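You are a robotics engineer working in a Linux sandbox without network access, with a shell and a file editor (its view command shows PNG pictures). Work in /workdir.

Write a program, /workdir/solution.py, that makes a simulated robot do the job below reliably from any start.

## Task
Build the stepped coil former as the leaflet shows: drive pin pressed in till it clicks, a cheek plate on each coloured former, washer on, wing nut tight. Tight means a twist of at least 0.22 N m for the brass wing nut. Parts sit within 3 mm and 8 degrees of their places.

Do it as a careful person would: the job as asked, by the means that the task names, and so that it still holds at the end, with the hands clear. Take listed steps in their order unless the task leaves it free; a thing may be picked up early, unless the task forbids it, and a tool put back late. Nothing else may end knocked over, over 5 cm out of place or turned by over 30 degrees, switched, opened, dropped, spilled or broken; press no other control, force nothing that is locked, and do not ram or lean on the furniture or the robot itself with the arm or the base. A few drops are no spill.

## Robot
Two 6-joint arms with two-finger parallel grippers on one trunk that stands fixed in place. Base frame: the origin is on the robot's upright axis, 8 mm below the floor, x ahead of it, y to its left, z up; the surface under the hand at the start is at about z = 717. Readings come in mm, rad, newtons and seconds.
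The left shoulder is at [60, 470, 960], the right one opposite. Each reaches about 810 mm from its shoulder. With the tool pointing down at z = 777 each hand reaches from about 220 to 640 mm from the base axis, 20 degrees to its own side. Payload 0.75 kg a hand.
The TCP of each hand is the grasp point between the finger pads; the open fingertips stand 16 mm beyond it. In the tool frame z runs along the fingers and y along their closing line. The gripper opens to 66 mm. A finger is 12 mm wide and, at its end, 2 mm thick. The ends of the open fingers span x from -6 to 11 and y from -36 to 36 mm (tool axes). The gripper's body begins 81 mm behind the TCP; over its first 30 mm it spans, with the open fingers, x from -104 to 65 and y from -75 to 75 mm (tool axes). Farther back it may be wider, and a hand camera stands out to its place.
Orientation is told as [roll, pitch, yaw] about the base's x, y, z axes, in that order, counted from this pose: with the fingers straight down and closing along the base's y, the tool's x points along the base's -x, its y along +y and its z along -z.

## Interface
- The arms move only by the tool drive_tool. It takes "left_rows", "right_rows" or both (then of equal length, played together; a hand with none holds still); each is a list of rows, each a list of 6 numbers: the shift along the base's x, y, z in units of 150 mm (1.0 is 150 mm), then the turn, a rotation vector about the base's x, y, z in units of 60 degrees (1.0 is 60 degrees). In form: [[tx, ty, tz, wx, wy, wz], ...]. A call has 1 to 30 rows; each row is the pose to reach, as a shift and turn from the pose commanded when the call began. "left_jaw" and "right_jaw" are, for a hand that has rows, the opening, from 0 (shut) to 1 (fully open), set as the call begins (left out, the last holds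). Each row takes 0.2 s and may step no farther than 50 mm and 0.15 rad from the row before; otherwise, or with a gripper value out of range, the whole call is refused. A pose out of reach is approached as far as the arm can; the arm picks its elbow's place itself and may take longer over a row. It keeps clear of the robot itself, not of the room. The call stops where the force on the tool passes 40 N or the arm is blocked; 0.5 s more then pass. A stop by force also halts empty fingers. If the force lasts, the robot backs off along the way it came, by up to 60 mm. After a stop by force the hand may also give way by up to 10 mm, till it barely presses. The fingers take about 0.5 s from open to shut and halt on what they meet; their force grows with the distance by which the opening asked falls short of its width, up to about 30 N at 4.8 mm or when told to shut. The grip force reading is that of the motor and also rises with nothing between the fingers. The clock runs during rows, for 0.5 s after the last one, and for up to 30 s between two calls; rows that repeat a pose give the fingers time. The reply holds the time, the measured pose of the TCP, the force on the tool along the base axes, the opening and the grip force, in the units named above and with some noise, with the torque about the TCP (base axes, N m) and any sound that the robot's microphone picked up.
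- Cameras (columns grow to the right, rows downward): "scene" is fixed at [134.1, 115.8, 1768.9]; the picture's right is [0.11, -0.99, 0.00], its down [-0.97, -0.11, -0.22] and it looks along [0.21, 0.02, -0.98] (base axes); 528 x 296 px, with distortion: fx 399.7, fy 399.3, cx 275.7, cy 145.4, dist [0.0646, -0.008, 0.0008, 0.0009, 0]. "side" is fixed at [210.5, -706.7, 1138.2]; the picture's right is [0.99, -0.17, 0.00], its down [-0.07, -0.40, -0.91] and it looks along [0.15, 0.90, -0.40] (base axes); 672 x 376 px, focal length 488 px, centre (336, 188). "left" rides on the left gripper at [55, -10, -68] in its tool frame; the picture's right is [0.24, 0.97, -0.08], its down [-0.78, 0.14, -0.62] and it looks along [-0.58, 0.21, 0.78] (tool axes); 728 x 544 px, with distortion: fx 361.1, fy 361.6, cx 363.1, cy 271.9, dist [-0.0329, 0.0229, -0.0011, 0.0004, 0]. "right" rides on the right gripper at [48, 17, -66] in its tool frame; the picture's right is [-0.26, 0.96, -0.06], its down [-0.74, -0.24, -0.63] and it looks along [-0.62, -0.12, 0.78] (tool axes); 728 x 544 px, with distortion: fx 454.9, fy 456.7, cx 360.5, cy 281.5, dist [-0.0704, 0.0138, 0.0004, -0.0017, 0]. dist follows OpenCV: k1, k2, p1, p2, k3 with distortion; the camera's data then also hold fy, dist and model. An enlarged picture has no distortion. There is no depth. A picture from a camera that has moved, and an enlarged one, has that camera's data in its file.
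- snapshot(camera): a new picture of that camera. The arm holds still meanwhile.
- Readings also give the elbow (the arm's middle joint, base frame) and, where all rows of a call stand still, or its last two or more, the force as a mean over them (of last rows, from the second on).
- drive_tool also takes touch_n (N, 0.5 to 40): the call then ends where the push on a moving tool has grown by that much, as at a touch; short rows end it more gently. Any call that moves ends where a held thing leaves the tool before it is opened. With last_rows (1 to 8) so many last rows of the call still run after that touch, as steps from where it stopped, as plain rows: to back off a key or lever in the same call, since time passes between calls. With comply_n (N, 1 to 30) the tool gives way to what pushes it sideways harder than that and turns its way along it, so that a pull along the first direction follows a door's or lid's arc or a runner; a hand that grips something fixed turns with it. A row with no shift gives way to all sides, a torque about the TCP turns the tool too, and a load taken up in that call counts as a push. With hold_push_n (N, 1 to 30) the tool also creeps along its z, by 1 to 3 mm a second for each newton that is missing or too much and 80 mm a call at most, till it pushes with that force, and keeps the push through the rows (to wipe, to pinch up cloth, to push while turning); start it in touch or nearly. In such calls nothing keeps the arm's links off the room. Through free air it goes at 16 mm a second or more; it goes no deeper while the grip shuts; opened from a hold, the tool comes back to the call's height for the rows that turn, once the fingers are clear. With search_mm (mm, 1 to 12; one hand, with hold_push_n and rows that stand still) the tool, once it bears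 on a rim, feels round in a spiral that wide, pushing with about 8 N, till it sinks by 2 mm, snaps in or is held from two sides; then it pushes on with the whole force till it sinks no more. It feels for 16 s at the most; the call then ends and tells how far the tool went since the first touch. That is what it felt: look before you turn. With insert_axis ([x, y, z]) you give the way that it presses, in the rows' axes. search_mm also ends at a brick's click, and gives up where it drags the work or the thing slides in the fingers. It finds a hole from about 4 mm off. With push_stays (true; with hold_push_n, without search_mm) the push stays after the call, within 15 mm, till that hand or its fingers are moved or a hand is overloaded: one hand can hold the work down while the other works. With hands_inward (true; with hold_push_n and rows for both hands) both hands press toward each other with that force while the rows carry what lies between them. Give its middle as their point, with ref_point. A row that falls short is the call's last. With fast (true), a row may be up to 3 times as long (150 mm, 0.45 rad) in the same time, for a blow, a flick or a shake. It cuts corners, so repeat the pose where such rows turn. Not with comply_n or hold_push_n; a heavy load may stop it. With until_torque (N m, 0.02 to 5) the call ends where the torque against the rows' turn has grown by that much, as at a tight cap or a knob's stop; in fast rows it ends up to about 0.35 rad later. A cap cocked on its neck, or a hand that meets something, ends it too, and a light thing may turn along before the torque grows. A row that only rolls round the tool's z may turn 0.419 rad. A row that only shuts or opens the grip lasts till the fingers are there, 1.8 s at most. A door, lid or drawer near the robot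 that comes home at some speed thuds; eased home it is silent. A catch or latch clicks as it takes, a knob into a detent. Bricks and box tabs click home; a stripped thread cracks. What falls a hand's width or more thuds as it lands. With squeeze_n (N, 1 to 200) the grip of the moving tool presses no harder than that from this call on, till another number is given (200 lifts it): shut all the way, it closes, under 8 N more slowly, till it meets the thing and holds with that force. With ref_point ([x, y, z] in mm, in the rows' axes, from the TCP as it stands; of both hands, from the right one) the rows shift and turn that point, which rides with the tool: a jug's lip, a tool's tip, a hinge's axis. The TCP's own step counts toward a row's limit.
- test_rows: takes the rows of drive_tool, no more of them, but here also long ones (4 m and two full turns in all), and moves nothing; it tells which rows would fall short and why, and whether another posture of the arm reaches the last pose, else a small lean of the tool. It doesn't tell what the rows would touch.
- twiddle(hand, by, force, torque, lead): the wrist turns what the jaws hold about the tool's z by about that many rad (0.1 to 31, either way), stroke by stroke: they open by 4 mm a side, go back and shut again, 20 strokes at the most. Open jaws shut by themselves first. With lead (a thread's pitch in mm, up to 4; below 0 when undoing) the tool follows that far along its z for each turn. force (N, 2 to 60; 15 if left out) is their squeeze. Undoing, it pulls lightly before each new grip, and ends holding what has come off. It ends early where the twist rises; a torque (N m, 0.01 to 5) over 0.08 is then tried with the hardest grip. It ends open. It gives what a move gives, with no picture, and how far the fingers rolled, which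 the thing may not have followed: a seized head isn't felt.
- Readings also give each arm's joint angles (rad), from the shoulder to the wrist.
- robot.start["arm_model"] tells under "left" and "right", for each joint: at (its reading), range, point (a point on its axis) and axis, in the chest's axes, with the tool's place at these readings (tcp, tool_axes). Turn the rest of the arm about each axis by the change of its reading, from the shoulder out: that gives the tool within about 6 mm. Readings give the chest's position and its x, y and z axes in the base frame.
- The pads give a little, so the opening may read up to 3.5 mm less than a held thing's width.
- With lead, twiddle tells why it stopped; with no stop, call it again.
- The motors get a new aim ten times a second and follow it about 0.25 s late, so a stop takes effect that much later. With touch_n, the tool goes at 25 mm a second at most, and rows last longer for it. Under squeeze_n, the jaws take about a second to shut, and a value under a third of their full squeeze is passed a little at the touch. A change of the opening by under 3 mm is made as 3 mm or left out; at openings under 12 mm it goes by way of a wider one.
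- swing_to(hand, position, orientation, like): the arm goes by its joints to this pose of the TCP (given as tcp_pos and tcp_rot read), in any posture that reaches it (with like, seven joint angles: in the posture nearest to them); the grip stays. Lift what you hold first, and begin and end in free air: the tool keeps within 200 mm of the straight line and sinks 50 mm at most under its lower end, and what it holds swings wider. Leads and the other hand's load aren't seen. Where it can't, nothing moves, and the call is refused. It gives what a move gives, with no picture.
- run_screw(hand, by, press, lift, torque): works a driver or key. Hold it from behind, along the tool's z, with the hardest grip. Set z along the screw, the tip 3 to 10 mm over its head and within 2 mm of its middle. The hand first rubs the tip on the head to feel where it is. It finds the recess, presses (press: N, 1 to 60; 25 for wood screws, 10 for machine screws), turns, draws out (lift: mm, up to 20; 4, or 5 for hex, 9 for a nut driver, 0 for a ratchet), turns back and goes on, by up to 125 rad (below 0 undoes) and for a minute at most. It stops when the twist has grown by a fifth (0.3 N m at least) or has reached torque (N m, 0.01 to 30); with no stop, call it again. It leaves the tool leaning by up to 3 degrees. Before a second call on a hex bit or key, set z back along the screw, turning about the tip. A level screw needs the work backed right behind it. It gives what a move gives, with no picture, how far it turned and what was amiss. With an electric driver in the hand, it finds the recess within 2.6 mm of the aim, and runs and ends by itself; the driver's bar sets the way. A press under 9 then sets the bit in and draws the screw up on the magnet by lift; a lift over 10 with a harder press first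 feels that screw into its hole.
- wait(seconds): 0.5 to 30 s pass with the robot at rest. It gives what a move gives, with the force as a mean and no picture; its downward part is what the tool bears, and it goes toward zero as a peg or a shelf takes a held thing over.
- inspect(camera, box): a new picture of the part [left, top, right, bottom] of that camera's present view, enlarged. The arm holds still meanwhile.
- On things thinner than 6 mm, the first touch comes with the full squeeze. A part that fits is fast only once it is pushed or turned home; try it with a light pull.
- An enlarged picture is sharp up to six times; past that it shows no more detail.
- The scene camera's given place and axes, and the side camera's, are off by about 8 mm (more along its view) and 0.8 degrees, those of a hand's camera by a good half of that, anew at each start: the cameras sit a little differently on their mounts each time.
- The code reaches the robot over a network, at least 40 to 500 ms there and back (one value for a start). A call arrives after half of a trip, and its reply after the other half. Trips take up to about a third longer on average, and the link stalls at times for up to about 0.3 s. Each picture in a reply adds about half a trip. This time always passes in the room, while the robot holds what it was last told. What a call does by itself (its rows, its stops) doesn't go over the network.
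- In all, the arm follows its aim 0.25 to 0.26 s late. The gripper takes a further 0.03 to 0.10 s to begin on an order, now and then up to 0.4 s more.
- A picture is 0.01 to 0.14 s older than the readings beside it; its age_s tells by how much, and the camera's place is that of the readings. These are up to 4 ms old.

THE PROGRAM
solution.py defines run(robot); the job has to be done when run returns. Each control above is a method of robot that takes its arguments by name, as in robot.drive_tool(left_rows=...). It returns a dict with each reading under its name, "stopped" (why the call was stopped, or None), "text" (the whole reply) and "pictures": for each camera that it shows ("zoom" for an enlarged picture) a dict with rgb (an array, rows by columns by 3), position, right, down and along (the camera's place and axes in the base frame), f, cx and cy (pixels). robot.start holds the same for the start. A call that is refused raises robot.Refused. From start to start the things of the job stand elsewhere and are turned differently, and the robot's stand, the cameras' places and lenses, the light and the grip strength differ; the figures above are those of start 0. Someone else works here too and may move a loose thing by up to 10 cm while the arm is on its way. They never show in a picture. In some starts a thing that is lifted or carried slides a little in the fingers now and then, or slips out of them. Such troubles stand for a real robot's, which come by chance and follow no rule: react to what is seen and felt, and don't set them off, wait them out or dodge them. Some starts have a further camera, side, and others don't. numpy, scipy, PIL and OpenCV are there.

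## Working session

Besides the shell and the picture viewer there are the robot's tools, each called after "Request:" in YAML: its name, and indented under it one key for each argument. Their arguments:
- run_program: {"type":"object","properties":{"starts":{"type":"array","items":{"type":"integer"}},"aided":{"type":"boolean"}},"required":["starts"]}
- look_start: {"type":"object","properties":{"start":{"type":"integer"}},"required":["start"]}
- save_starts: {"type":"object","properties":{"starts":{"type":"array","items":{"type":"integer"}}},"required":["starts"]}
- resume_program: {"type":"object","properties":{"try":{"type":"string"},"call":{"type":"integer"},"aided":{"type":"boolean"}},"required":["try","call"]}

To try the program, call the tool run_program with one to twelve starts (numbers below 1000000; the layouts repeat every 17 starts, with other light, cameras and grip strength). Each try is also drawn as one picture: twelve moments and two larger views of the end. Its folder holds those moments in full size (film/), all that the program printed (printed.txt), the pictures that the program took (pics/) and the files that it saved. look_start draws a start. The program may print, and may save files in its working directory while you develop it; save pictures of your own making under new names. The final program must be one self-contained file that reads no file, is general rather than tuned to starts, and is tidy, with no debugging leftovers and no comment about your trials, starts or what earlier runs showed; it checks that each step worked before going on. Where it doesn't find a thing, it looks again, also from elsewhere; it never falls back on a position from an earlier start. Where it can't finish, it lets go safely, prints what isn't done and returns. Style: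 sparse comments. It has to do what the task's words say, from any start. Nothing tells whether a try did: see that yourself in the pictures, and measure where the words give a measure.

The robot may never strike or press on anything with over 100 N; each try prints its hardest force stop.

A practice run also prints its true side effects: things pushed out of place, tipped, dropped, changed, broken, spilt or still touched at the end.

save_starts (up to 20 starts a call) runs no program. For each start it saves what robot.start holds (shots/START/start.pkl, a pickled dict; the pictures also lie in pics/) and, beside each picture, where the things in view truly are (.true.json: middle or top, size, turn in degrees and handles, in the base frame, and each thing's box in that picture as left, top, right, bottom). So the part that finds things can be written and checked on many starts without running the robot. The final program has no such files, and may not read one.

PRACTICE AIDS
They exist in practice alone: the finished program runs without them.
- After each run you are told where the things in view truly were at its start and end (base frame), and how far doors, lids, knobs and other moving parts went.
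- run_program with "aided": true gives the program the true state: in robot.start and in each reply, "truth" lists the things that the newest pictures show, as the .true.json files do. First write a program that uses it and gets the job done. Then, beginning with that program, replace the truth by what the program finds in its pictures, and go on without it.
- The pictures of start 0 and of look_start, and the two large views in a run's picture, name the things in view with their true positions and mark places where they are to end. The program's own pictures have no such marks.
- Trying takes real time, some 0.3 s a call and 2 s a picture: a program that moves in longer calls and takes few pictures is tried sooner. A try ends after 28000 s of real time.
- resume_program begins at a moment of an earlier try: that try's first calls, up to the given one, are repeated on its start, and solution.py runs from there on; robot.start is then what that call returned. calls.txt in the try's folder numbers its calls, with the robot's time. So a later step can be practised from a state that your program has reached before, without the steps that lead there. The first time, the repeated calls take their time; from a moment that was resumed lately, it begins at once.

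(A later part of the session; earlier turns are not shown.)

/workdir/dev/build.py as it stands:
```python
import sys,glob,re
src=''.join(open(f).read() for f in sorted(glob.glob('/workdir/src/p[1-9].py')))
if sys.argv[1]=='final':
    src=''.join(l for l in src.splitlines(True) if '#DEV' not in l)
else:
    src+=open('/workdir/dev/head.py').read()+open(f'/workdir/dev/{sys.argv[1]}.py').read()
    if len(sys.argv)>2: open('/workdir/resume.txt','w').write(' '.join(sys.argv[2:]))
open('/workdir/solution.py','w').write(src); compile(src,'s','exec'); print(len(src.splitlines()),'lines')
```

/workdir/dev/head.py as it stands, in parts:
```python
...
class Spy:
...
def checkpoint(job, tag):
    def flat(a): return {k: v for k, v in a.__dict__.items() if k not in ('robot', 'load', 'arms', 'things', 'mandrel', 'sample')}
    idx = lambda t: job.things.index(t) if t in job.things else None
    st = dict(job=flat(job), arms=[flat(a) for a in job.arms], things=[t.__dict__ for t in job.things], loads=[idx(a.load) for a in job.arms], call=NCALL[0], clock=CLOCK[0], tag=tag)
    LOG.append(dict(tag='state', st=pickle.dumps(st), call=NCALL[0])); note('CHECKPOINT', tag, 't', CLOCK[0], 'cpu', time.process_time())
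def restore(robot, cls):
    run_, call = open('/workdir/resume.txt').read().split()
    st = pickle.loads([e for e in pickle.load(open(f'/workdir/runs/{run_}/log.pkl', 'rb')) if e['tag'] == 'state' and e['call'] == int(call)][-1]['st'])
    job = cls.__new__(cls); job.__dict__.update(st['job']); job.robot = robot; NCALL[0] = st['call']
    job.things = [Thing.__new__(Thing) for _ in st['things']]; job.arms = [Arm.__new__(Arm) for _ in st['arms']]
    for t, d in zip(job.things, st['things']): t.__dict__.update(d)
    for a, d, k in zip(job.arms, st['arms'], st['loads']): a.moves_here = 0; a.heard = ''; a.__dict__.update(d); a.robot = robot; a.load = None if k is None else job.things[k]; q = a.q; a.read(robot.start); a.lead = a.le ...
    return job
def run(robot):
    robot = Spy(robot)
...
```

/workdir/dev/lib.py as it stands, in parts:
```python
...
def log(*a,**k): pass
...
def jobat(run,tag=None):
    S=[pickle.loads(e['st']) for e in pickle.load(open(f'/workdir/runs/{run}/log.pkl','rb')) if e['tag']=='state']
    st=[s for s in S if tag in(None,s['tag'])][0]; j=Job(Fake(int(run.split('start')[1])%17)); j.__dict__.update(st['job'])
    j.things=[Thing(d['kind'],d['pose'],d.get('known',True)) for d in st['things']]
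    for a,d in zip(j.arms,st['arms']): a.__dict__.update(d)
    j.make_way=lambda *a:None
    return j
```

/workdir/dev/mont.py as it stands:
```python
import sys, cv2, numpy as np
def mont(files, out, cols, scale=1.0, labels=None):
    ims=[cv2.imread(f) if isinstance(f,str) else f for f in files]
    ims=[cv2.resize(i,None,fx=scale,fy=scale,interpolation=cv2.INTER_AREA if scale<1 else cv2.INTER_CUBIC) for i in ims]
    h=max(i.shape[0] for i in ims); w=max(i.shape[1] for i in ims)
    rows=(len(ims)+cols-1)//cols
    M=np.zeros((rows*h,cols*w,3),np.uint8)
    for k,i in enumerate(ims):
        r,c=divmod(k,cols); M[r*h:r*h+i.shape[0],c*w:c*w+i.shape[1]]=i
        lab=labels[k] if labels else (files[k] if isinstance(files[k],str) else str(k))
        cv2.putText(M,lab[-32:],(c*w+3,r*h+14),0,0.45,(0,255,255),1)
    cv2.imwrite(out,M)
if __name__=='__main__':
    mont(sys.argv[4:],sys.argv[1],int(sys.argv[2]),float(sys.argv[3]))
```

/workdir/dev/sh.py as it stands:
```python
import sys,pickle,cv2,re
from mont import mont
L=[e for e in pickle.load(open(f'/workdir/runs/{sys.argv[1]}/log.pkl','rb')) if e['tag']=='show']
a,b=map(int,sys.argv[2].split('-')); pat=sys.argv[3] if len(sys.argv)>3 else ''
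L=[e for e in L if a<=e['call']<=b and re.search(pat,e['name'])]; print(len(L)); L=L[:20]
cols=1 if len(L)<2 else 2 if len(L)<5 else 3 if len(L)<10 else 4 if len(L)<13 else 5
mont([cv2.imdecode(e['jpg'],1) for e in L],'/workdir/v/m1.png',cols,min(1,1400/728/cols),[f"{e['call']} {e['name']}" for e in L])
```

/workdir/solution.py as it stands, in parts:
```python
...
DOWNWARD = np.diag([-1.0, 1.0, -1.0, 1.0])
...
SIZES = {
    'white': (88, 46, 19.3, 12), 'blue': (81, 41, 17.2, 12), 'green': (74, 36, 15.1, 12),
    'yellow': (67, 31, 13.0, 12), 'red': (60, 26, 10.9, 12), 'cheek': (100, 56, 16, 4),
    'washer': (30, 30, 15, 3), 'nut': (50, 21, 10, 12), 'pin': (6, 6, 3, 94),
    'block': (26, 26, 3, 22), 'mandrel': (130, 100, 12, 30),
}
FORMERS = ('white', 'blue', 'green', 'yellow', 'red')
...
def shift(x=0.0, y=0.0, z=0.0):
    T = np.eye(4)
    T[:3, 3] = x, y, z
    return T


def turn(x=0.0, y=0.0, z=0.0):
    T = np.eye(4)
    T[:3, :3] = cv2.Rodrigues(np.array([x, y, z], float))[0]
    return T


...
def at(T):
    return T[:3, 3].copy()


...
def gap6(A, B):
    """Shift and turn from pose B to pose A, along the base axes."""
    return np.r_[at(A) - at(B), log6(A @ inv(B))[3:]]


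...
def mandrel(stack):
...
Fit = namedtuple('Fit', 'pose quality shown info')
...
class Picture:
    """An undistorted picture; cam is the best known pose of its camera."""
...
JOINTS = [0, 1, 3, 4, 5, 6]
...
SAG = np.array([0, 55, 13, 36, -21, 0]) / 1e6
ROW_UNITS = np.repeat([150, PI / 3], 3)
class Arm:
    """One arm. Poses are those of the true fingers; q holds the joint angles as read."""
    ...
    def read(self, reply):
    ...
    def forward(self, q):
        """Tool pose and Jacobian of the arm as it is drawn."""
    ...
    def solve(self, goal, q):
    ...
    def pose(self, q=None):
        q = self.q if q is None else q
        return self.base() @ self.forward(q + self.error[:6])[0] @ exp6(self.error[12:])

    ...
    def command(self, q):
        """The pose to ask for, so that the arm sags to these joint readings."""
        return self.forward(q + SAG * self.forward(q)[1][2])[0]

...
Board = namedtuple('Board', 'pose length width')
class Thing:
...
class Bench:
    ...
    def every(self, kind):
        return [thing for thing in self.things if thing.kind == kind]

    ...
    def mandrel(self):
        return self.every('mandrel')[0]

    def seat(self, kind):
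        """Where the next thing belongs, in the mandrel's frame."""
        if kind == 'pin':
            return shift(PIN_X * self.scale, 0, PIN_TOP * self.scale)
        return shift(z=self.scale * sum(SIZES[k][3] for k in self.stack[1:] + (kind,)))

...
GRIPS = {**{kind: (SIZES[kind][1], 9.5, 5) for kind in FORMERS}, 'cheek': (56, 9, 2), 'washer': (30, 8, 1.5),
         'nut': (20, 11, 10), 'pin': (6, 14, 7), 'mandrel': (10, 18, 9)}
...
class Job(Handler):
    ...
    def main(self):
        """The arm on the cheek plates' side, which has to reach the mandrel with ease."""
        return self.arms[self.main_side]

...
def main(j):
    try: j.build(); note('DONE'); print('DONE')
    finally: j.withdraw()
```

```bash
cd /workdir/dev; sed -i "s/'mandrel', 'sample')}/'mandrel', 'sample', 'boards', 'lens')}/; s/call=NCALL\[0\], clock=CLOCK\[0\], tag=tag)/call=NCALL[0], clock=CLOCK[0], tag=tag, boards=[tuple(b) for b in job.boards], lens=[dict(a.lens.__dict__, rgb=None, light=None) if tag == 'survey' else None for a in job.arms])/" head.py
python3 - <<'E'
s=open('head.py').read()
s=s.replace("    return job\n","""    job.boards = [Board(*b) for b in st['boards']]
    for a, d in zip(job.arms, pickle.loads([e for e in pickle.load(open(f'/workdir/runs/{run_}/log.pkl', 'rb')) if e['tag'] == 'state'][0]['st'])['lens']): a.lens = Picture.__new__(Picture); a.lens.__dict__.update(d)
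    return job
""")
open('head.py','w').write(s)
s=open('lib.py').read()
s=s.replace("    j.make_way=lambda *a:None\n","    j.make_way=lambda *a:None; j.boards=[Board(*b) for b in st.get('boards',[])]\n")
open('lib.py','w').write(s)
E
cat > dry.py <<'E'
import os,sys,json,glob,pickle
os.chdir('/tmp'); exec(compile(open('/workdir/solution.py').read(),'/workdir/solution.py','exec'))
KIND={'mandrel':'mandrel','brown':'cheek','wide':'washer','drive':'pin','brass':'nut',**{k:k for k in FORMERS}}
class Mock:
    Refused=KeyError
    def __init__(s,k):
        s.start=pickle.load(open(f'/workdir/shots/{k}/start.pkl','rb')); s.r=dict(s.start); s.A={n:Arm(s,n) for n in('left','right')}; s.C={n:a.command(a.q) for n,a in s.A.items()}; s.r['clock']=0; s.n=0
    def test_rows(s,**k): return {'text':''}
    def wait(s,**k): return dict(s.r)
    def inspect(s,camera,box):
        a=s.A[camera]; C=a.forward(a.q)[0]@a.given_mount; return {'pictures':{'zoom':dict(s.start['pictures'][camera],position=at(C),right=C[:3,0],down=C[:3,1],along=C[:3,2])}}
    def drive_tool(s,**k):
        n='left' if 'left_rows' in k else 'right'; a=s.A[n]; rows=np.array(k[n+'_rows'])*ROW_UNITS; assert len(rows)<=30; P=C0=s.C[n]; m=3 if k.get('fast') else 1; json.dumps(k)
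        for r in rows:
            T=turn(*r[3:])@C0; T[:3,3]=at(C0)+r[:3]; g=gap6(T,P); assert norm(g[:3])<50*m and norm(g[3:])<.15*m,g; P=T; a.q=a.solve(T,a.q)[0]
        q=a.q
        for _ in range(3): a.q=q-SAG*a.forward(a.q)[1][2]
        b=J.arms[n=='right']; fr=sys._getframe(3).f_locals
        if 'lead' in fr: a.q=fr['q']
        else: a.q=b.q
        s.C[n]=P; T=a.forward(a.q)[0]; ja=np.zeros(7); ja[JOINTS]=a.q; s.r['clock']+=0.2*len(rows)+.5
        s.r.update({n+'_tcp_pos':at(T),n+'_tcp_rot':Rotation.from_matrix((T@DOWNWARD)[:3,:3]).as_euler('xyz'),n+'_joint angles':ja,'stopped':None})
        names=[f.name for f in traceback.extract_stack()]
        if n+'_jaw' in k:
            w=k[n+'_jaw']*66
            if w==0 and 'grasp' in names: w=GRIPS[fr['kind']][0]*J.scale-1
            s.r[n+'_width']=w
        if 'press_pin' in names: s.n+=1; s.r['heard']='snap' if s.n>12 else None
        if 'turn_nut' in names:
            t=J.every('nut')[0]; g=(inv(J.mandrel.pose@J.seat('nut'))@t.pose)[2,3]; t.pose=shift(z=-.15*(g>0))@t.pose; s.r[n+'_ft_torque']=[0,0,0.1+(g<=0)]
        return dict(s.r)
fit=lambda pics,model,guess,slack=None,reach=0: Fit(guess,.95,1,np.eye(6))
for k in map(int,sys.argv[1:]):
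    th={(t['name'],tuple(t.get('centre',[0]))):t for f in glob.glob(f'/workdir/shots/{k}/pics/*.true.json') for t in json.load(open(f))['things']}.values()
    J=Job(Spy(Mock(k))); J.scale=sc=round([t['size'][0]/130 for t in th if t['name'].startswith('mandrel')][0],3)
    for t in th:
        a=KIND.get(t['name'].split()[0])
        if a: J.things.append(Thing(a,shift(*t['centre'][:2],t['foot_top_z'][0]+SIZES[a][3]*sc)@turn(z=np.radians(t['yaw']))))
    J.table=J.mandrel.pose[2,3]-30*sc
    for n in('former board','cheek board'):
        b=[t for t in th if t['name']==n]
        J.boards.append(Board(shift(*b[0]['centre'])@turn(z=np.radians(b[0]['yaw'])),*b[0]['size'][:2]) if b else Board(shift(*np.mean([at(t.pose) for t in J.things if t.kind in('cheek','washer')],0)),250,280))
    Job.spot=lambda self,t,pics: setattr(t,'known',True)
    NCALL[0]=0; main(J); print(k,NCALL,CLOCK)
E
cd ..; python3 dev/build.py full; time python3 dev/dry.py 0 3 2>&1 | tail -8; grep -E "plan|place|TROUBLE|DRAG" /tmp/notes.txt | awk '{printf "%s %s %s %s %s; ",$2,$3,$4,$5,$7}'
```

```text
1626 lines
                     ~~~~~~~~~~~~~~~~~~~~~^^^^^^^^^^^
  File "/workdir/solution.py", line 1595, in call
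    NCALL[0] += 1; r = f(**k); CLOCK[0] = r.get('clock', CLOCK[0])
                       ~^^^^^
  File "/workdir/dev/dry.py", line 26, in drive_tool
    if w==0 and 'grasp' in names: w=GRIPS[fr['kind']][0]*J.scale-1
                                          ~~^^^^^^^^
KeyError: "local variable ''kind'' is not defined"
plan pin 3.956 left 0.63; 
real	0m4.678s
user	0m4.684s
sys	0m0.155s
```

```bash
cd /workdir; sed -i "s/GRIPS\[fr\['kind'\]\]/GRIPS[sys._getframe(4).f_locals['kind']]/" dev/dry.py; time python3 dev/dry.py 0 3 2>&1 | tail -8; grep -E "plan|place|TROUBLE|DRAG" /tmp/notes.txt | awk '{printf "%s %s %s %s %s; ",$2,$3,$4,$5,$7}'
```

```text
DONE
0 [591] [952.2000000000015]
DONE
3 [521] [860.8000000000009]
plan pin 3.956 left 0.63; TROUBLE the drive pin not; plan pin 2.919 left 0.25; plan white 0.432 left 0.0; plan cheek 0.53 left 0.0; plan blue 0.606 left 0.0; plan cheek 0.745 left 0.0; plan green 3.04 left 0.5; plan green 1.982 right 0.0; place 0.082 [305. -24. 0.0; plan green 0.485 left 0.0; plan cheek 1.711 left 0.25; plan yellow 2.183 right 0.0; place 0.202 [281. -36. 0.0; plan yellow 0.494 left 0.0; plan cheek 0.803 left 0.0; plan red 2.872 left 0.5; plan red 2.005 right 0.0; place 0.095 [329. -12. 0.0; plan red 0.494 left 0.0; plan cheek 1.74 left 0.25; plan washer 1.138 left 0.0; plan nut 2.843 left 0.5; plan nut 1.959 right 0.0; place 0.11 [281. -36. 0.0; plan nut 0.465 left 0.0; plan mandrel 1.408 left 0.25; DRAG [-115.91 -31.06 0. True; plan pin 0.935 right 0.0; TROUBLE the drive pin not; plan pin 3.071 left 0.5; plan white 0.404 right 0.0; plan cheek 0.416 left 0.0; plan blue 0.405 right 0.0; plan cheek 1.114 left 0.0; plan green 0.613 right 0.0; plan cheek 0.486 left 0.0; plan yellow 0.422 right 0.0; plan cheek 1.52 left 0.0; plan red 0.426 right 0.0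; plan cheek 0.762 left 0.0; plan washer 0.589 left 0.0; plan nut 1.021 right 0.0; 
real	2m2.740s
user	1m57.110s
sys	0m0.816s
```

Request:
run_program:
  starts: [0,3,8,16]

```text
start 0: the program ran to its end; ended at 1776 s after 929 calls; force stops 0; side effects: none; picture: runs/031_start0/film.png
truly, at the start (base frame, mm): mandrel foot middle [371.0, 133.0, 777.0], turned 21.0 degrees; white former middle [279.0, 23.0, 731.0], turned -151.0 degrees; brown cheek plate middle [357.0, 507.0, 737.0], turned 4.0 degrees; blue former middle [382.0, 17.0, 731.0], turned -143.0 degrees; brown cheek plate middle [364.0, 417.0, 737.0], turned 4.0 degrees; green former middle [308.0, -109.0, 731.0], turned -61.0 degrees; brown cheek plate middle [371.0, 326.0, 737.0], turned 4.0 degrees; yellow former middle [305.0, -230.0, 723.0], turned -146.0 degrees; brown cheek plate middle [228.0, 499.0, 737.0], turned 12.0 degrees; red former middle [362.0, -98.0, 731.0], turned 142.0 degrees; brown cheek plate middle [241.0, 407.0, 737.0], turned -176.0 degrees; wide washer middle [248.0, 317.0, 736.0], turned 92.0 degrees; drive pin middle [305.0, -175.0, 770.0], turned 123.0 degrees; brass wing nut middle [249.0, -136.0, 736.0], turned 75.0 degrees; former board middle [337.0, -76.0, 732.0], turned -92.0 degrees; cheek board middle [303.0, 412.0, 726.0], turned -86.0 degrees
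truly, at the end (base frame, mm): mandrel foot middle [371.0, 132.0, 777.0], turned 21.0 degrees; white former middle [371.0, 132.0, 752.0], turned 21.0 degrees; brown cheek plate middle [371.0, 132.0, 805.0], turned 21.0 degrees; blue former middle [371.0, 132.0, 767.0], turned -159.0 degrees; brown cheek plate middle [371.0, 132.0, 775.0], turned 21.0 degrees; green former middle [371.0, 132.0, 782.0], turned -159.0 degrees; brown cheek plate middle [371.0, 132.0, 759.0], turned 21.0 degrees; yellow former middle [371.0, 132.0, 797.0], turned -159.0 degrees; brown cheek plate middle [371.0, 132.0, 820.0], turned 20.0 degrees; red former middle [371.0, 132.0, 813.0], turned -159.0 degrees; brown cheek plate middle [371.0, 132.0, 790.0], turned -159.0 degrees; wide washer middle [371.0, 133.0, 824.0], turned -84.0 degrees; drive pin middle [389.0, 139.0, 778.0], turned 11.0 degrees; brass wing nut middle [371.0, 132.0, 835.0], turned -60.0 degrees; cheek board middle [306.0, 404.0, 726.0], turned -87.0 degrees; copper wire middle [563.0, 565.0, 726.0]
DONE

start 3: the program ran to its end; ended at 1962 s after 969 calls; force stops 0; side effects: none; picture: runs/031_start3/film.png
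truly, at the start (base frame, mm): mandrel foot middle [456.0, 36.0, 760.0], turned 29.0 degrees; white former middle [458.0, -105.0, 713.0], turned 93.0 degrees; brown cheek plate middle [384.0, 385.0, 717.0], turned 6.0 degrees; blue former middle [329.0, -148.0, 713.0], turned 102.0 degrees; brown cheek plate middle [393.0, 298.0, 717.0], turned 6.0 degrees; green former middle [335.0, -234.0, 713.0], turned -56.0 degrees; brown cheek plate middle [402.0, 212.0, 717.0], turned 6.0 degrees; yellow former middle [423.0, -352.0, 713.0], turned -18.0 degrees; brown cheek plate middle [269.0, 379.0, 717.0], turned -19.0 degrees; red former middle [436.0, -287.0, 713.0], turned -53.0 degrees; brown cheek plate middle [280.0, 287.0, 717.0], turned -1.0 degrees; wide washer middle [286.0, 200.0, 717.0], turned 110.0 degrees; drive pin middle [335.0, -322.0, 752.0], turned -173.0 degrees; brass wing nut middle [359.0, -373.0, 711.0], turned -90.0 degrees; former board middle [381.0, -227.0, 714.0], turned -87.0 degrees; cheek board middle [335.0, 292.0, 708.0], turned -84.0 degrees
truly, at the end (base frame, mm): mandrel foot middle [364.0, 23.0, 760.0], turned 44.0 degrees; white former middle [364.0, 23.0, 734.0], turned 44.0 degrees; brown cheek plate middle [363.0, 22.0, 787.0], turned -136.0 degrees; blue former middle [364.0, 23.0, 749.0], turned -136.0 degrees; brown cheek plate middle [363.0, 22.0, 757.0], turned -136.0 degrees; green former middle [364.0, 23.0, 765.0], turned 44.0 degrees; brown cheek plate middle [363.0, 22.0, 742.0], turned -136.0 degrees; yellow former middle [364.0, 23.0, 780.0], turned -136.0 degrees; brown cheek plate middle [363.0, 23.0, 802.0], turned -136.0 degrees; red former middle [363.0, 22.0, 795.0], turned -136.0 degrees; brown cheek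 plate middle [363.0, 22.0, 772.0], turned -136.0 degrees; wide washer middle [363.0, 22.0, 806.0], turned 107.0 degrees; drive pin middle [377.0, 36.0, 760.0], turned 58.0 degrees; brass wing nut middle [364.0, 23.0, 818.0], turned 92.0 degrees; cheek board middle [333.0, 285.0, 708.0], turned -83.0 degrees; former board middle [381.0, -227.0, 714.0], turned -87.0 degrees
DONE

start 8: the program ran to its end; ended at 1484 s after 857 calls; force stops 0; side effects: none; picture: runs/031_start8/film.png
truly, at the start (base frame, mm): mandrel foot middle [358.0, 235.0, 772.0], turned -12.0 degrees; white former middle [390.0, 89.0, 725.0], turned 101.0 degrees; brown cheek plate middle [366.0, 571.0, 729.0], turned 5.0 degrees; blue former middle [313.0, 36.0, 725.0], turned -178.0 degrees; brown cheek plate middle [373.0, 477.0, 729.0], turned 5.0 degrees; green former middle [336.0, -38.0, 725.0], turned -143.0 degrees; brown cheek plate middle [381.0, 383.0, 729.0], turned 5.0 degrees; yellow former middle [417.0, -12.0, 725.0], turned -31.0 degrees; brown cheek plate middle [251.0, 566.0, 729.0], turned 13.0 degrees; red former middle [363.0, -147.0, 725.0], turned -12.0 degrees; brown cheek plate middle [255.0, 465.0, 729.0], turned 11.0 degrees; wide washer middle [263.0, 374.0, 728.0], turned -87.0 degrees; drive pin middle [364.0, -115.0, 765.0], turned 65.0 degrees; brass wing nut middle [309.0, -102.0, 730.0], turned -75.0 degrees; former board middle [385.0, -28.0, 726.0], turned -85.0 degrees; cheek board middle [314.0, 473.0, 719.0], turned -85.0 degrees
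truly, at the end (base frame, mm): mandrel foot middle [357.0, 235.0, 772.0], turned -17.0 degrees; white former middle [357.0, 235.0, 746.0], turned 163.0 degrees; brown cheek plate middle [357.0, 235.0, 800.0], turned -16.0 degrees; blue former middle [357.0, 235.0, 762.0], turned 163.0 degrees; brown cheek plate middle [357.0, 235.0, 770.0], turned -17.0 degrees; green former middle [357.0, 235.0, 777.0], turned 163.0 degrees; brown cheek plate middle [357.0, 235.0, 754.0], turned -17.0 degrees; yellow former middle [357.0, 235.0, 793.0], turned 164.0 degrees; brown cheek plate middle [357.0, 235.0, 816.0], turned -16.0 degrees; red former middle [357.0, 234.0, 808.0], turned -16.0 degrees; brown cheek plate middle [357.0, 234.0, 785.0], turned -16.0 degrees; wide washer middle [357.0, 234.0, 819.0], turned -124.0 degrees; drive pin middle [376.0, 229.0, 773.0], turned -63.0 degrees; brass wing nut middle [357.0, 235.0, 831.0], turned 115.0 degrees; cheek board middle [315.0, 473.0, 719.0], turned -85.0 degrees; copper wire middle [583.0, 628.0, 720.0]
DONE

start 16: the program ran to its end; ended at 1909 s after 999 calls; force stops 0; side effects: none; picture: runs/031_start16/film.png
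truly, at the start (base frame, mm): mandrel foot middle [384.0, 43.0, 766.0], turned -73.0 degrees; white former middle [347.0, -109.0, 718.0], turned -38.0 degrees; brown cheek plate middle [399.0, 389.0, 722.0], turned 1.0 degrees; blue former middle [269.0, -145.0, 718.0], turned 168.0 degrees; brown cheek plate middle [400.0, 298.0, 722.0], turned 1.0 degrees; green former middle [275.0, -228.0, 718.0], turned 94.0 degrees; brown cheek plate middle [401.0, 207.0, 722.0], turned 1.0 degrees; yellow former middle [412.0, -292.0, 718.0], turned 169.0 degrees; brown cheek plate middle [273.0, 389.0, 722.0], turned -2.0 degrees; red former middle [401.0, -193.0, 718.0], turned 72.0 degrees; brown cheek plate middle [281.0, 293.0, 722.0], turned 9.0 degrees; wide washer middle [278.0, 205.0, 722.0], turned 86.0 degrees; drive pin middle [322.0, -284.0, 758.0], turned 36.0 degrees; brass wing nut middle [295.0, -330.0, 723.0], turned 132.0 degrees; former board middle [336.0, -213.0, 719.0], turned -87.0 degrees; cheek board middle [339.0, 297.0, 712.0], turned -89.0 degrees
truly, at the end (base frame, mm): mandrel foot middle [351.0, 32.0, 766.0], turned -70.0 degrees; white former middle [351.0, 32.0, 740.0], turned -70.0 degrees; brown cheek plate middle [352.0, 32.0, 795.0], turned -71.0 degrees; blue former middle [351.0, 32.0, 755.0], turned 110.0 degrees; brown cheek plate middle [351.0, 32.0, 763.0], turned -70.0 degrees; green former middle [351.0, 32.0, 771.0], turned -70.0 degrees; brown cheek plate middle [351.0, 32.0, 748.0], turned -70.0 degrees; yellow former middle [352.0, 32.0, 787.0], turned 109.0 degrees; brown cheek plate middle [352.0, 32.0, 810.0], turned -70.0 degrees; red former middle [352.0, 32.0, 802.0], turned -71.0 degrees; brown cheek plate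 middle [351.0, 31.0, 779.0], turned -70.0 degrees; wide washer middle [352.0, 32.0, 814.0], turned 122.0 degrees; drive pin middle [358.0, 13.0, 766.0], turned -47.0 degrees; brass wing nut middle [351.0, 32.0, 826.0], turned -124.0 degrees; cheek board middle [338.0, 293.0, 712.0], turned -88.0 degrees; former board middle [336.0, -213.0, 719.0], turned -87.0 degrees
DONE
```

```bash
cd /workdir; for r in runs/031*; do echo == $r; grep -E "CHECKPOINT|TROUBLE|DRAG|STOPPED|SOUND|Error|DONE|FOUND" $r/notes.txt | cut -c1-110 | awk '{ if ($2=="CHECKPOINT") printf "[%s %s] ",$1,$3; else printf "%s; ",$0}'; echo; done
```

```text
== runs/031_start0
[46 survey] 103 SOUND snap; [124 pin] [162 white] [193 cheek] [225 blue] [257 cheek] [320 green] 352 TROUBLE the cheek plate is stuck on the post; 367 FOUND mandrel [369.65 133.02 746.12] 0.005; [385 cheek] [441 yellow] [472 cheek] [533 red] [561 cheek] 597 TROUBLE the washer is stuck on the post; 604 FOUND mandrel [370.03 133.76 745.24] 0.001; 624 TROUBLE the washer is stuck on the post; 631 FOUND mandrel [370.09 133.67 745.24] 0.0; [674 washer] [925 nut] 925 DONE; 
== runs/031_start16
[47 survey] 50 DRAG [-64.67 -26.79   0.  ] True; 76 FOUND mandrel [354.04  35.48 733.01] 0.002; 129 SOUND snap; [153 pin] 154 DRAG [-34.64 -20.     0.  ] True; 177 FOUND mandrel [350.09  32.34 733.2 ] 0.002; 212 TROUBLE the white former is not where it was; 221 FOUND mandrel [350.05  32.3  733.04] 0.002; 227 FOUND white [349.73  32.84 746.53] 0.001; [227 white] 228 DRAG [-21.21 -21.21   0.  ] True; 250 FOUND mandrel [349.83  32.57 733.89] 0.001; [286 cheek] 287 DRAG [-21.21 -21.21   0.  ] True; 309 FOUND mandrel [350.08  32.48 733.39] 0.001; [345 blue] 348 DRAG [-21.21 -21.21   0.  ] True; 370 FOUND mandrel [350.1   32.66 733.46] 0.001; [404 cheek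] 405 DRAG [-18.26 -23.8    0.  ] True; 427 FOUND mandrel [349.86  32.45 733.43] 0.003; [469 green] [502 cheek] [537 yellow] [572 cheek] [607 red] [641 cheek] 681 TROUBLE the washer is stuck on the post; 690 FOUND mandrel [350.17  32.46 733.27] 0.002; 710 TROUBLE the washer is stuck on the post; 719 FOUND mandrel [350.01  32.04 733.29] 0.003; [761 washer] 789 STOPPED stopped in row 4 (right hand): the held thing left the tool; the commanded pose is now the measure; 789 TROUBLE the wing nut slipped out of the fingers; 799 FOUND mandrel [349.62  32.15 733.58] 0.001; 805 FOUND nut [349.94  32.02 835.59] 0.002; [995 nut] 995 DONE; 
== runs/031_start3
[45 survey] 48 DRAG [-115.91  -31.06    0.  ] True; 75 FOUND mandrel [368.42  19.76 728.69] 0.003; 136 SOUND snap; [142 pin] 143 DRAG [-23.8  -18.26   0.  ] True; 166 FOUND mandrel [368.41  19.65 728.47] 0.003; [202 white] 204 DRAG [-25.98 -15.     0.  ] True; 227 FOUND mandrel [365.89  20.13 728.88] 0.006; [258 cheek] 259 DRAG [-25.98 -15.     0.  ] True; 281 FOUND mandrel [366.1   19.33 728.98] 0.004; [315 blue] 317 DRAG [-25.98 -15.     0.  ] True; 339 FOUND mandrel [365.35  20.82 728.3 ] 0.003; [375 cheek] 376 DRAG [-25.98 -15.     0.  ] True; 401 FOUND mandrel [364.38  20.9  728.99] 0.001; [434 green] [468 cheek] [505 yellow] [536 cheek] [578 red] [610 cheek] 646 TROUBLE the washer is stuck on the post; 655 FOUND mandrel [364.47  21.23 728.64] 0.001; 675 TROUBLE the washer is stuck on the post; 684 FOUND mandrel [364.5   20.89 728.96] 0.001; [733 washer] [965 nut] 965 DONE; 
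== runs/031_start8
[46 survey] 104 SOUND snap; [132 pin] 138 TROUBLE the white former is not where it was; 146 FOUND mandrel [355.39 240.59 739.51] 0.002; 152 FOUND white [388.31  94.86 731.05] 0.0; [189 white] [225 cheek] 229 TROUBLE the blue former is not where it was; 237 FOUND mandrel [355.35 240.5  739.18] 0.0; 243 FOUND blue [300.06  69.19 729.51] 0.0; [275 blue] [310 cheek] [345 green] [375 cheek] [408 yellow] 411 TROUBLE the cheek plate cannot be reached; 418 FOUND mandrel [355.64 240.27 740.04] 0.001; 424 FOUND cheek [360.21 577.06 729.6 ] 0.0; [457 cheek] [519 red] [548 cheek] [576 washer] [853 nut] 853 DONE; 
```

```bash
cd /workdir; for k in 0 3 8 16; do echo == $k; grep -E "NUT" runs/031_start$k/notes.txt | tr -d '[]' | awk '{printf "%s:%s(%.2f) ",$1,$6,$3}'; echo; grep twist runs/031_start$k/notes.txt | tail -45 | awk '{printf "%s:%s ",$3,$4}'; echo; done; grep -E "twist|NUT|refresh" runs/031_start0/notes.txt | tail -12; sed -n '/DRAG/,/FOUND/p' runs/031_start3/notes.txt | grep -v settle | head -26
```

```text
== 0
741:7.03(0.87) 748:6.95(0.81) 756:6.38(0.85) 766:5.49(0.80) 774:5.11(0.83) 782:4.13(0.79) 790:3.4(0.82) 800:2.38(0.87) 809:1.64(0.85) 851:1.08(0.86) 894:0.41(0.83) 925:-0.09(0.86) 
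-0.005:0.08 0.119:0.04 0.232:0.08 0.346:0.08 0.461:0.1 0.584:0.06 0.704:0.05 0.822:0.08 0.946:0.09 1.059:0.12 1.178:0.09 1.303:0.06 1.423:0.07 1.544:0.06 1.659:0.12 1.774:0.12 1.895:0.11 2.014:0.07 2.137:0.11 2.253:0.12 2.375:0.14 2.501:0.12 2.628:0.07 -1.325:0.07 -1.201:0.07 -1.083:0.09 -0.956:0.06 -0.834:0.05 -0.717:0.08 -0.598:0.1 -0.478:0.05 -0.363:0.11 -0.244:0.12 -0.124:0.1 -0.006:0.11 0.114:0.1 0.236:0.09 0.354:0.08 0.479:0.14 0.599:0.18 0.72:0.18 0.835:0.26 0.949:0.36 1.05:0.53 1.15:0.66 
== 3
764:8.44(0.88) 774:7.64(0.85) 784:6.78(0.83) 794:5.96(0.80) 802:5.23(0.81) 812:4.57(0.81) 822:3.81(0.83) 832:3.13(0.82) 840:1.91(0.82) 850:1.12(0.84) 889:0.61(0.84) 931:-0.04(0.86) 965:-0.02(0.85) 
0.458:0.11 0.576:0.1 0.696:0.07 0.814:0.13 0.934:0.09 1.052:0.07 1.17:0.02 1.288:0.09 1.409:0.08 1.531:0.11 1.649:0.09 1.76:0.13 1.883:0.09 2.002:0.1 2.121:0.09 2.237:0.08 2.359:0.04 2.475:0.08 2.597:0.09 2.72:0.08 -1.211:0.05 -1.094:0.05 -0.979:0.09 -0.854:0.05 -0.738:0.1 -0.615:0.07 -0.497:0.09 -0.377:0.08 -0.252:0.03 -0.138:0.12 -0.025:0.07 0.098:0.05 0.215:0.08 0.331:0.11 0.454:0.07 0.572:0.08 0.684:0.12 0.795:0.14 0.918:0.17 1.034:0.21 1.141:0.34 1.253:0.44 1.367:0.5 1.478:0.58 1.579:0.78 
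== 8
635:10.25(0.75) 645:10.16(0.86) 655:9.34(0.88) 663:8.59(0.82) 673:7.86(0.87) 683:7.04(0.81) 691:6.27(0.75) 700:5.66(0.85) 710:4.95(0.80) 716:4.22(0.83) 722:3.42(0.82) 730:2.38(0.84) 739:1.66(0.88) 779:0.96(0.82) 821:0.22(0.82) 853:-0.08(0.79) 
0.233:0.11 0.346:0.06 0.463:0.06 0.586:0.05 0.704:0.05 0.815:0.11 0.943:0.08 1.06:0.06 1.187:0.06 1.299:0.08 1.414:0.08 1.533:0.08 1.65:0.1 1.779:0.04 1.902:0.09 2.015:0.11 2.135:0.05 2.253:0.13 2.37:0.09 2.498:0.09 2.622:0.09 -1.305:0.06 -1.184:0.07 -1.062:0.03 -0.934:0.03 -0.831:0.1 -0.699:0.03 -0.584:0.09 -0.465:0.09 -0.34:0.1 -0.225:0.13 -0.115:0.13 0.006:0.03 0.127:0.1 0.246:0.13 0.372:0.05 0.501:0.09 0.612:0.17 0.735:0.11 0.845:0.22 0.966:0.25 1.072:0.35 1.187:0.52 1.29:0.55 1.392:0.69 
== 16
807:9.71(0.80) 814:9.88(0.81) 824:9.09(0.80) 834:8.44(0.80) 844:7.66(0.82) 854:6.83(0.83) 863:6.12(0.75) 870:5.54(0.81) 879:4.66(0.83) 889:3.9(0.83) 899:3.26(0.82) 907:2.03(0.83) 917:1.29(0.82) 957:0.63(0.82) 995:0.2(0.88) 
1.038:0.14 1.162:0.08 1.278:0.09 1.393:0.07 1.518:0.12 1.64:0.08 1.752:0.14 1.875:0.11 1.99:0.12 2.108:0.14 2.228:0.14 2.348:0.09 2.471:0.09 2.587:0.12 2.71:0.08 -1.249:0.08 -1.129:0.06 -1.02:0.06 -0.895:0.05 -0.778:0.08 -0.657:0.02 -0.543:0.08 -0.416:0.09 -0.302:0.13 -0.182:0.08 -0.072:0.13 0.048:0.11 0.165:0.08 0.286:0.09 0.405:0.11 0.519:0.11 0.641:0.1 0.762:0.08 0.89:0.07 1.006:0.14 1.118:0.1 1.238:0.12 1.358:0.15 1.478:0.11 1.598:0.16 1.712:0.24 1.831:0.29 1.939:0.41 2.05:0.57 2.159:0.65 
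913    twist 0.114 0.1 [0.17 0.51 0.07] 26.9 [-4.3  6.4  1.7]
914    twist 0.236 0.09 [0.69 0.24 0.16] 26.9 [ 4.5 -3.5 -2.2]
915    twist 0.354 0.08 [0.72 0.05 0.13] 26.9 [ 4.8 -3.9  0.2]
916    twist 0.479 0.14 [ 0.88 -0.04 -0.15] 26.9 [ 4.3 -2.7 -1.6]
917    twist 0.599 0.18 [ 0.94 -0.14 -0.06] 26.9 [ 4.1 -3.5 -3.4]
918    twist 0.72 0.18 [ 0.51 -0.2   0.15] 27.2 [ 6.3 -4.7 -3.2]
919    twist 0.835 0.26 [ 0.46 -0.21  0.15] 27.4 [ 4.7 -4.  -3.6]
920    twist 0.949 0.36 [ 0.2  -0.06  0.26] 28.0 [ 4.9 -5.3 -5. ]
921    twist 1.05 0.53 [ 0.2  -0.12  0.26] 28.3 [0.1 0.5 1.3]
922    twist 1.15 0.66 [ 0.29 -0.22 -0.04] 28.3 [ 3.2 -5.7 -3. ]
925 refresh mandrel 0.831 0.546 [-0.59  0.37 -0.02  0.17  0.02 -0.45]
925 NUT 0.859 [-0.42  0.14 -0.09] 1.582 1.744
48 DRAG [-115.91  -31.06    0.  ] True
51 refresh mandrel 0.934 0.961 [ 0.23  0.04  0.08 -0.12 -0.01  0.02]
53 refresh mandrel 0.903 0.961 [-0.06 -0.1   0.03 -0.08 -0.04 -0.  ]
56 at grip [0.4  0.16 0.02]
57 width 9.2 9.478
58 drag [-1.35  0.93  0.19] [ 13.7 -10.2  -6.3] 9.2
59 drag [-7.01  4.23  0.35] [13.9 -8.7 -6.4] 9.2
60 drag [-12.39   6.43   0.52] [14.6 -5.4 -5.2] 9.2
61 drag [-21.3    8.12   0.28] [14.7 -3.4 -4.8] 9.2
62 drag [-33.15   5.91   0.46] [10.5  1.3 -2. ] 9.2
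63 drag [-45.9    2.1    0.47] [12.7  0.5 -1.8] 9.2
64 drag [-57.68  -0.91   0.35] [9.1 5.5 0.1] 9.2
65 drag [-69.94  -5.12  -0.14] [8.9 3.6 1.1] 9.2
66 drag [-89.79 -11.85  -0.62] [ 6.4  5.8 -0.7] 9.2
75 spot mandrel [0.97, 0.97, 0.97, 0.97, 0.97, 0.97]
75 FOUND mandrel [368.42  19.76 728.69] 0.003
143 DRAG [-23.8  -18.26   0.  ] True
147 refresh mandrel 0.975 0.969 [ 0.06  0.4   0.42  0.01  0.07 -0.  ]
149 refresh mandrel 0.96 0.969 [-0.02 -0.04 -0.15  0.01  0.01  0.07]
154 at grip [ 0.36 -0.59  0.64]
155 width 9.2 9.478
156 drag [-0.14 -0.18 -0.03] [-3.3 11.8  2. ] 9.2
157 drag [-0.17 -0.27 -0.16] [ 0.1 10.5  1.6] 9.2
166 spot mandrel [0.96, 0.96, 0.95, 0.95, 0.95, 0.95]
166 FOUND mandrel [368.41  19.65 728.47] 0.003
204 DRAG [-25.98 -15.     0.  ] True
```

```bash
cd /workdir; awk '$1>561 && $1<=674' runs/031_start0/notes.txt | grep -v -E "settle|spot" | cut -c1-120 | head -70; python3 dev/sh.py 031_start0 562-700 "held|washer|nut" 
```

```text
562 plan washer 1.221 left tilt 0.0 42.599 0
565 refresh washer 1.0 1.0 [-0.16  0.06  0.1  -0.   -0.    0.  ]
567 refresh washer 0.994 1.0 [-0.61  0.33  1.88 -0.   -0.01 -2.87]
572 at grip [-0.15  0.47 -0.63]
573 width 28.0 28.599
575 held washer 0.97 0.825 [ 1.24 -0.08 -2.21  0.13 -1.37 -0.  ] w 28.0
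579 held washer 0.828 0.8 [ 0.27  0.08 -0.34  0.24 -0.7  -0.  ] w 27.4
579 refresh mandrel 0.789 0.886 [-0.26  0.12 -0.38 -0.08 -0.08  0.07]
581 held washer 0.766 0.8 [-1.1  -0.31  0.77  0.15 -2.78  0.05] w 27.4
586 TRY washer 0 [ 0.31 -0.38  1.66] [ 0.11 -0.43 -8.85] [ 0.2 -0.5  1. ]
587    down -16.967 [  0.72  -0.16 -11.38] [ 0.6 -1.  10.8]
588 STIR [  0.54   0.09 -11.24] [-3.4  3.4  6.2]
589    down -16.967 [  0.93   0.04 -11.46] [ 0.2  1.1 14. ]
590 STIR [  0.22  -0.15 -11.25] [-3.8  4.5  7.1]
591    down -16.967 [  0.69  -0.42 -11.36] [-0.5  1.6 11. ]
592 STIR [  0.73  -0.34 -11.35] [-0.5 -0.6 10. ]
593    down -16.967 [  0.74  -0.33 -11.46] [-1.6  0.8 13.2]
594 STIR [  0.22  -0.15 -11.15] [-3.1  3.7  6.2]
595    down -16.967 [  0.78  -0.27 -11.48] [ 0.5 -1.5 11.3]
596 STIR [  0.7   -0.36 -11.09] [-1.7  2.4  3.4]
597    down -16.967 [  0.74  -0.28 -11.26] [-2.   1.8 10.9]
597 TROUBLE the washer is stuck on the post
604 FOUND mandrel [370.03 133.76 745.24] 0.001
605 held washer 0.766 0.8 [ 0.44  0.27  0.26 -0.02  4.2  -0.05] w 27.4
608 held washer 0.892 0.812 [ 0.15 -0.09 -0.23  0.28 -0.6   0.12] w 27.4
608 refresh mandrel 0.954 0.916 [-0.4  -0.06  0.6  -0.12  0.1  -0.17]
610 held washer 0.906 0.8 [-0.61  0.05  1.24 -0.59  1.22 -0.03] w 27.4
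613 TRY washer 0 [-0.08 -0.01  2.33] [-0.63  0.21 -9.96] [ 0.5 -0.4  1.5]
614    down -16.967 [  0.09   0.14 -10.68] [-2.6  4.  13.2]
615 STIR [ -0.48  -0.05 -10.56] [-4.7  4.9  7.1]
616    down -16.967 [  0.2   -0.09 -10.68] [-2.7  2.7 14.1]
617 STIR [ -0.38   0.01 -10.56] [-3.9  3.9  7.1]
618    down -16.967 [  0.14   0.09 -10.67] [-5.3  5.6 12.2]
619 STIR [  0.11  -0.18 -10.57] [-4.  5.  8.]
620    down -16.967 [  0.21  -0.1  -10.68] [-2.4  1.3 14.7]
621 STIR [  0.02  -0.27 -10.55] [-4.3  5.3  8. ]
622    down -16.967 [  0.23  -0.18 -10.76] [-2.1  3.1 14.8]
623 STIR [ -0.33  -0.32 -10.66] [-4.2  3.5  7.1]
624    down -16.967 [  0.05  -0.25 -10.76] [-3.5  2.5 12.2]
624 TROUBLE the washer is stuck on the post
631 FOUND mandrel [370.09 133.67 745.24] 0.0
632 place 0.057 [281.   108.   720.29] 0.0
635 held washer 0.864 0.805 [ 0.04  0.02 -0.18 -0.26  0.24 -0.  ] w 27.4
641 plan washer 3.046 left tilt 0.5 42.599 1
645 refresh washer 0.975 1.0 [-1.11 -0.96 -2.54  0.02 -0.04 -9.08]
647 refresh washer 0.933 1.0 [ 1.28  0.84 -2.04  0.02 -0.01  2.03]
652 at grip [-0.66  0.58  4.71]
655 width 26.9 28.599
657 held washer 0.855 0.793 [ 3.82 -0.03  0.95 -0.25  0.21 -0.  ] w 26.9
663 held washer 0.986 0.793 [ 0.18  0.02 -0.11 -0.17 -0.26  0.  ] w 26.9
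663 refresh mandrel 0.772 0.55 [ 0.34 -0.33  0.26 -0.02  0.08  0.  ]
665 held washer 0.986 0.793 [-0.11 -0.02  0.06  0.01  0.07 -0.  ] w 26.9
668 TRY washer 0 [ 0.3  -0.11  3.04] [-0.23 -0.17 -8.43] [ 0.2 -0.9  2. ]
669    down -16.967 [ -0.43  -0.09 -14.4 ] [-5.9  7.4  2.6]
671 home washer [  0.01  -0.43 -11.83] -14.967
674 refresh washer 0.798 1.0 [ 0.19  0.43  0.16  0.01  0.01 -0.  ]
674 CHECKPOINT washer t 1369.1 cpu 158.528
18
```

```bash
cd /workdir; awk '$1>=44 && $1<=260' runs/031_start8/notes.txt | grep -v -E "settle|spot|down|press " | cut -c1-130 | head -90; python3 dev/sh.py 031_start8 46-139
```

```text
46 cal 32 0.97 [0.08 0.09 0.12 0.28 0.16 0.06]
46 cal 36 0.97 [0.08 0.11 0.27 0.27 0.16 0.07]
46 cal 39 0.97 [0.09 0.16 0.24 0.33 0.18 0.1 ]
46 cal 40 0.969 [0.08 0.13 0.26 0.33 0.18 0.09]
46 cal 42 0.969 [0.08 0.12 0.23 0.32 0.17 0.09]
46 cal 47 0.969 [0.07 0.14 0.24 0.21 0.15 0.1 ]
46 cal 51 0.969 [0.07 0.14 0.21 0.21 0.17 0.11]
46 cal 52 0.969 [0.07 0.13 0.22 0.27 0.18 0.11]
46 cal 55 0.969 [0.07 0.14 0.25 0.21 0.19 0.11]
46 cal 58 0.969 [0.08 0.13 0.23 0.21 0.21 0.11]
46 cal 78 0.968 [0.09 0.18 0.36 0.23 0.18 0.12]
46 table 710.319 [('green', [335.0, -33.0, 730.0], True), ('yellow', [416.0, -6.0, 730.0], True), ('blue', [312.0, 41.0, 730.0], T
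46 CHECKPOINT survey t 104.2 cpu 52.706
49 plan pin 2.749 left tilt 0.5 19.81 0
52 refresh pin 0.682 0.55 [-0.92  0.25  0.5   0.01 -0.02  0.23]
54 refresh pin 0.708 0.863 [ 0.45 -0.42 -0.73  0.05 -0.07  0.11]
58 at grip [ 0.02 -1.3   1.8 ]
61 width 4.6 5.81
63 held pin 0.833 0.75 [  2.16   0.23   1.25   0.76 -10.21   0.05] w 4.6
68 held pin 0.984 0.762 [-0.27  0.02 -0.22 -0.97 10.3  -0.04] w 4.6
68 refresh mandrel 0.95 0.7 [ 0.23  0.23  0.21  0.08 -0.05 -0.09]
72 witness 0.814 1.0 [ 0.36 -0.03  0.35 -0.04 -0.12 -0.08]
73 held pin 0.917 0.762 [-1.5  -0.08  0.71  0.07 -1.31 -0.  ] w 4.6
77 TRY pin 0 [-0.01 -0.21  1.84] [-0.07  0.35 -4.06] [ 0.4 -0.7  5.9]
82 home pin [ 1.67  0.12 -7.83] -13.558
91 refresh mandrel 0.927 0.897 [-0.42 -0.46 -0.09 -0.16  0.02  0.11]
91 pin top 0.775 1.0 [-0.91  0.86  4.8 ]
104 SOUND snap
112 refresh mandrel 0.906 0.892 [-0.04 -0.23 -0.2  -0.03 -0.03  0.04]
112 pin top 0.8 1.0 [-2.68  0.66  0.1 ]
123 straight [ 0.29  0.2  -8.23] 4.6
132 refresh mandrel 0.921 0.897 [-0.13  0.1   0.21  0.01  0.01 -0.03]
132 pin top 0.863 1.0 [-0.29  0.32  0.22]
132 CHECKPOINT pin t 313.9 cpu 61.175
133 plan white 1.091 left tilt 0.0 58.546 0
136 refresh white 0.625 1.0 [-0.27 -0.54  0.14  0.   -0.01  0.53]
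138 refresh white 0.338 1.0 [-0.05 -0.02  0.18 -0.   -0.01 -0.06]
138 TROUBLE the white former is not where it was
146 FOUND mandrel [355.39 240.59 739.51] 0.002
152 FOUND white [388.31  94.86 731.05] 0.0
153 plan white 0.441 left tilt 0.0 58.546 0
156 refresh white 1.0 1.0 [-0.69  0.06 -0.55  0.02 -0.    0.05]
158 refresh white 1.0 1.0 [ 0.13 -0.11 -0.1   0.03 -0.01 -0.04]
163 at grip [-0.17 -0.3  -0.88]
164 width 43.5 44.546
166 held white 0.991 0.9 [ 0.33  0.04 -0.04 -0.07 -0.02  0.21] w 43.5
170 held white 0.991 0.892 [-0.06 -0.   -5.12  0.12  0.42 -0.04] w 43.5
170 refresh mandrel 0.863 0.432 [-0.23 -0.31 -0.19 -0.1   0.03  0.16]
172 held white 1.0 0.892 [-0.   -0.   -0.    0.01  0.03 -0.01] w 43.5
178 TRY white 0 [-0.53  0.03  2.08] [ -0.6    0.72 -10.38] [0.4 0.7 1.3]
186 home white [ -0.27   0.46 -91.7 ] -92.676
189 refresh white 0.825 1.0 [-0.3   0.54  1.27 -0.   -0.01 -0.19]
189 CHECKPOINT white t 413.5 cpu 72.298
190 plan cheek 0.827 left tilt 0.0 66.0 0
193 refresh cheek 1.0 0.938 [-0.32 -0.45  0.01 -0.01  0.02 -0.04]
195 refresh cheek 0.975 0.945 [ 0.07  0.16 -0.16  0.    0.01 -0.09]
199 at grip [ 0.41 -0.76  0.01]
200 width 53.2 54.23
202 held cheek 0.991 0.859 [-0.22  0.03  0.46 -0.23  0.21  0.24] w 53.2
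206 held cheek 0.982 0.859 [-0.01  0.01 -0.01 -0.07  0.01 -0.02] w 53.2
206 refresh mandrel 0.773 0.479 [-0.32  0.45  1.5   0.06  0.07 -0.27]
208 held cheek 1.0 0.859 [ 0.01 -0.01 -0.    0.1  -0.02  0.01] w 53.2
214 TRY cheek 0 [-0.21  0.2   2.83] [-0.03  0.08 -8.89] [-0.3  0.7  2.7]
222 home cheek [ -0.08  -0.49 -81.5 ] -81.055
225 refresh cheek 0.761 0.914 [-0.05 -0.77 -0.49 -0.01 -0.02 -0.02]
225 CHECKPOINT cheek t 467.9 cpu 75.693
226 plan blue 0.46 left tilt 0.0 53.704 0
229 refresh blue 0.178 1.0 [ 0.29  3.01  0.02 -0.   -0.   -1.73]
229 TROUBLE the blue former is not where it was
237 FOUND mandrel [355.35 240.5  739.18] 0.0
243 FOUND blue [300.06  69.19 729.51] 0.0
244 plan blue 0.457 left tilt 0.0 53.704 0
247 refresh blue 1.0 1.0 [-0.46 -0.34  0.67 -0.   -0.01  0.06]
249 refresh blue 1.0 1.0 [-0.17  0.01  0.23 -0.   -0.01 -0.02]
252 at grip [0.38 0.03 0.49]
253 width 38.6 39.704
255 held blue 1.0 0.898 [-0.11  0.04  0.37 -0.35  0.18 -0.17] w 38.6
259 held blue 1.0 0.898 [-0.01 -0.    0.01 -0.12 -0.05  0.02] w 38.6
259 refresh mandrel 0.873 0.509 [-0.33 -0.39  1.2  -0.16  0.19  0.07]
42
```

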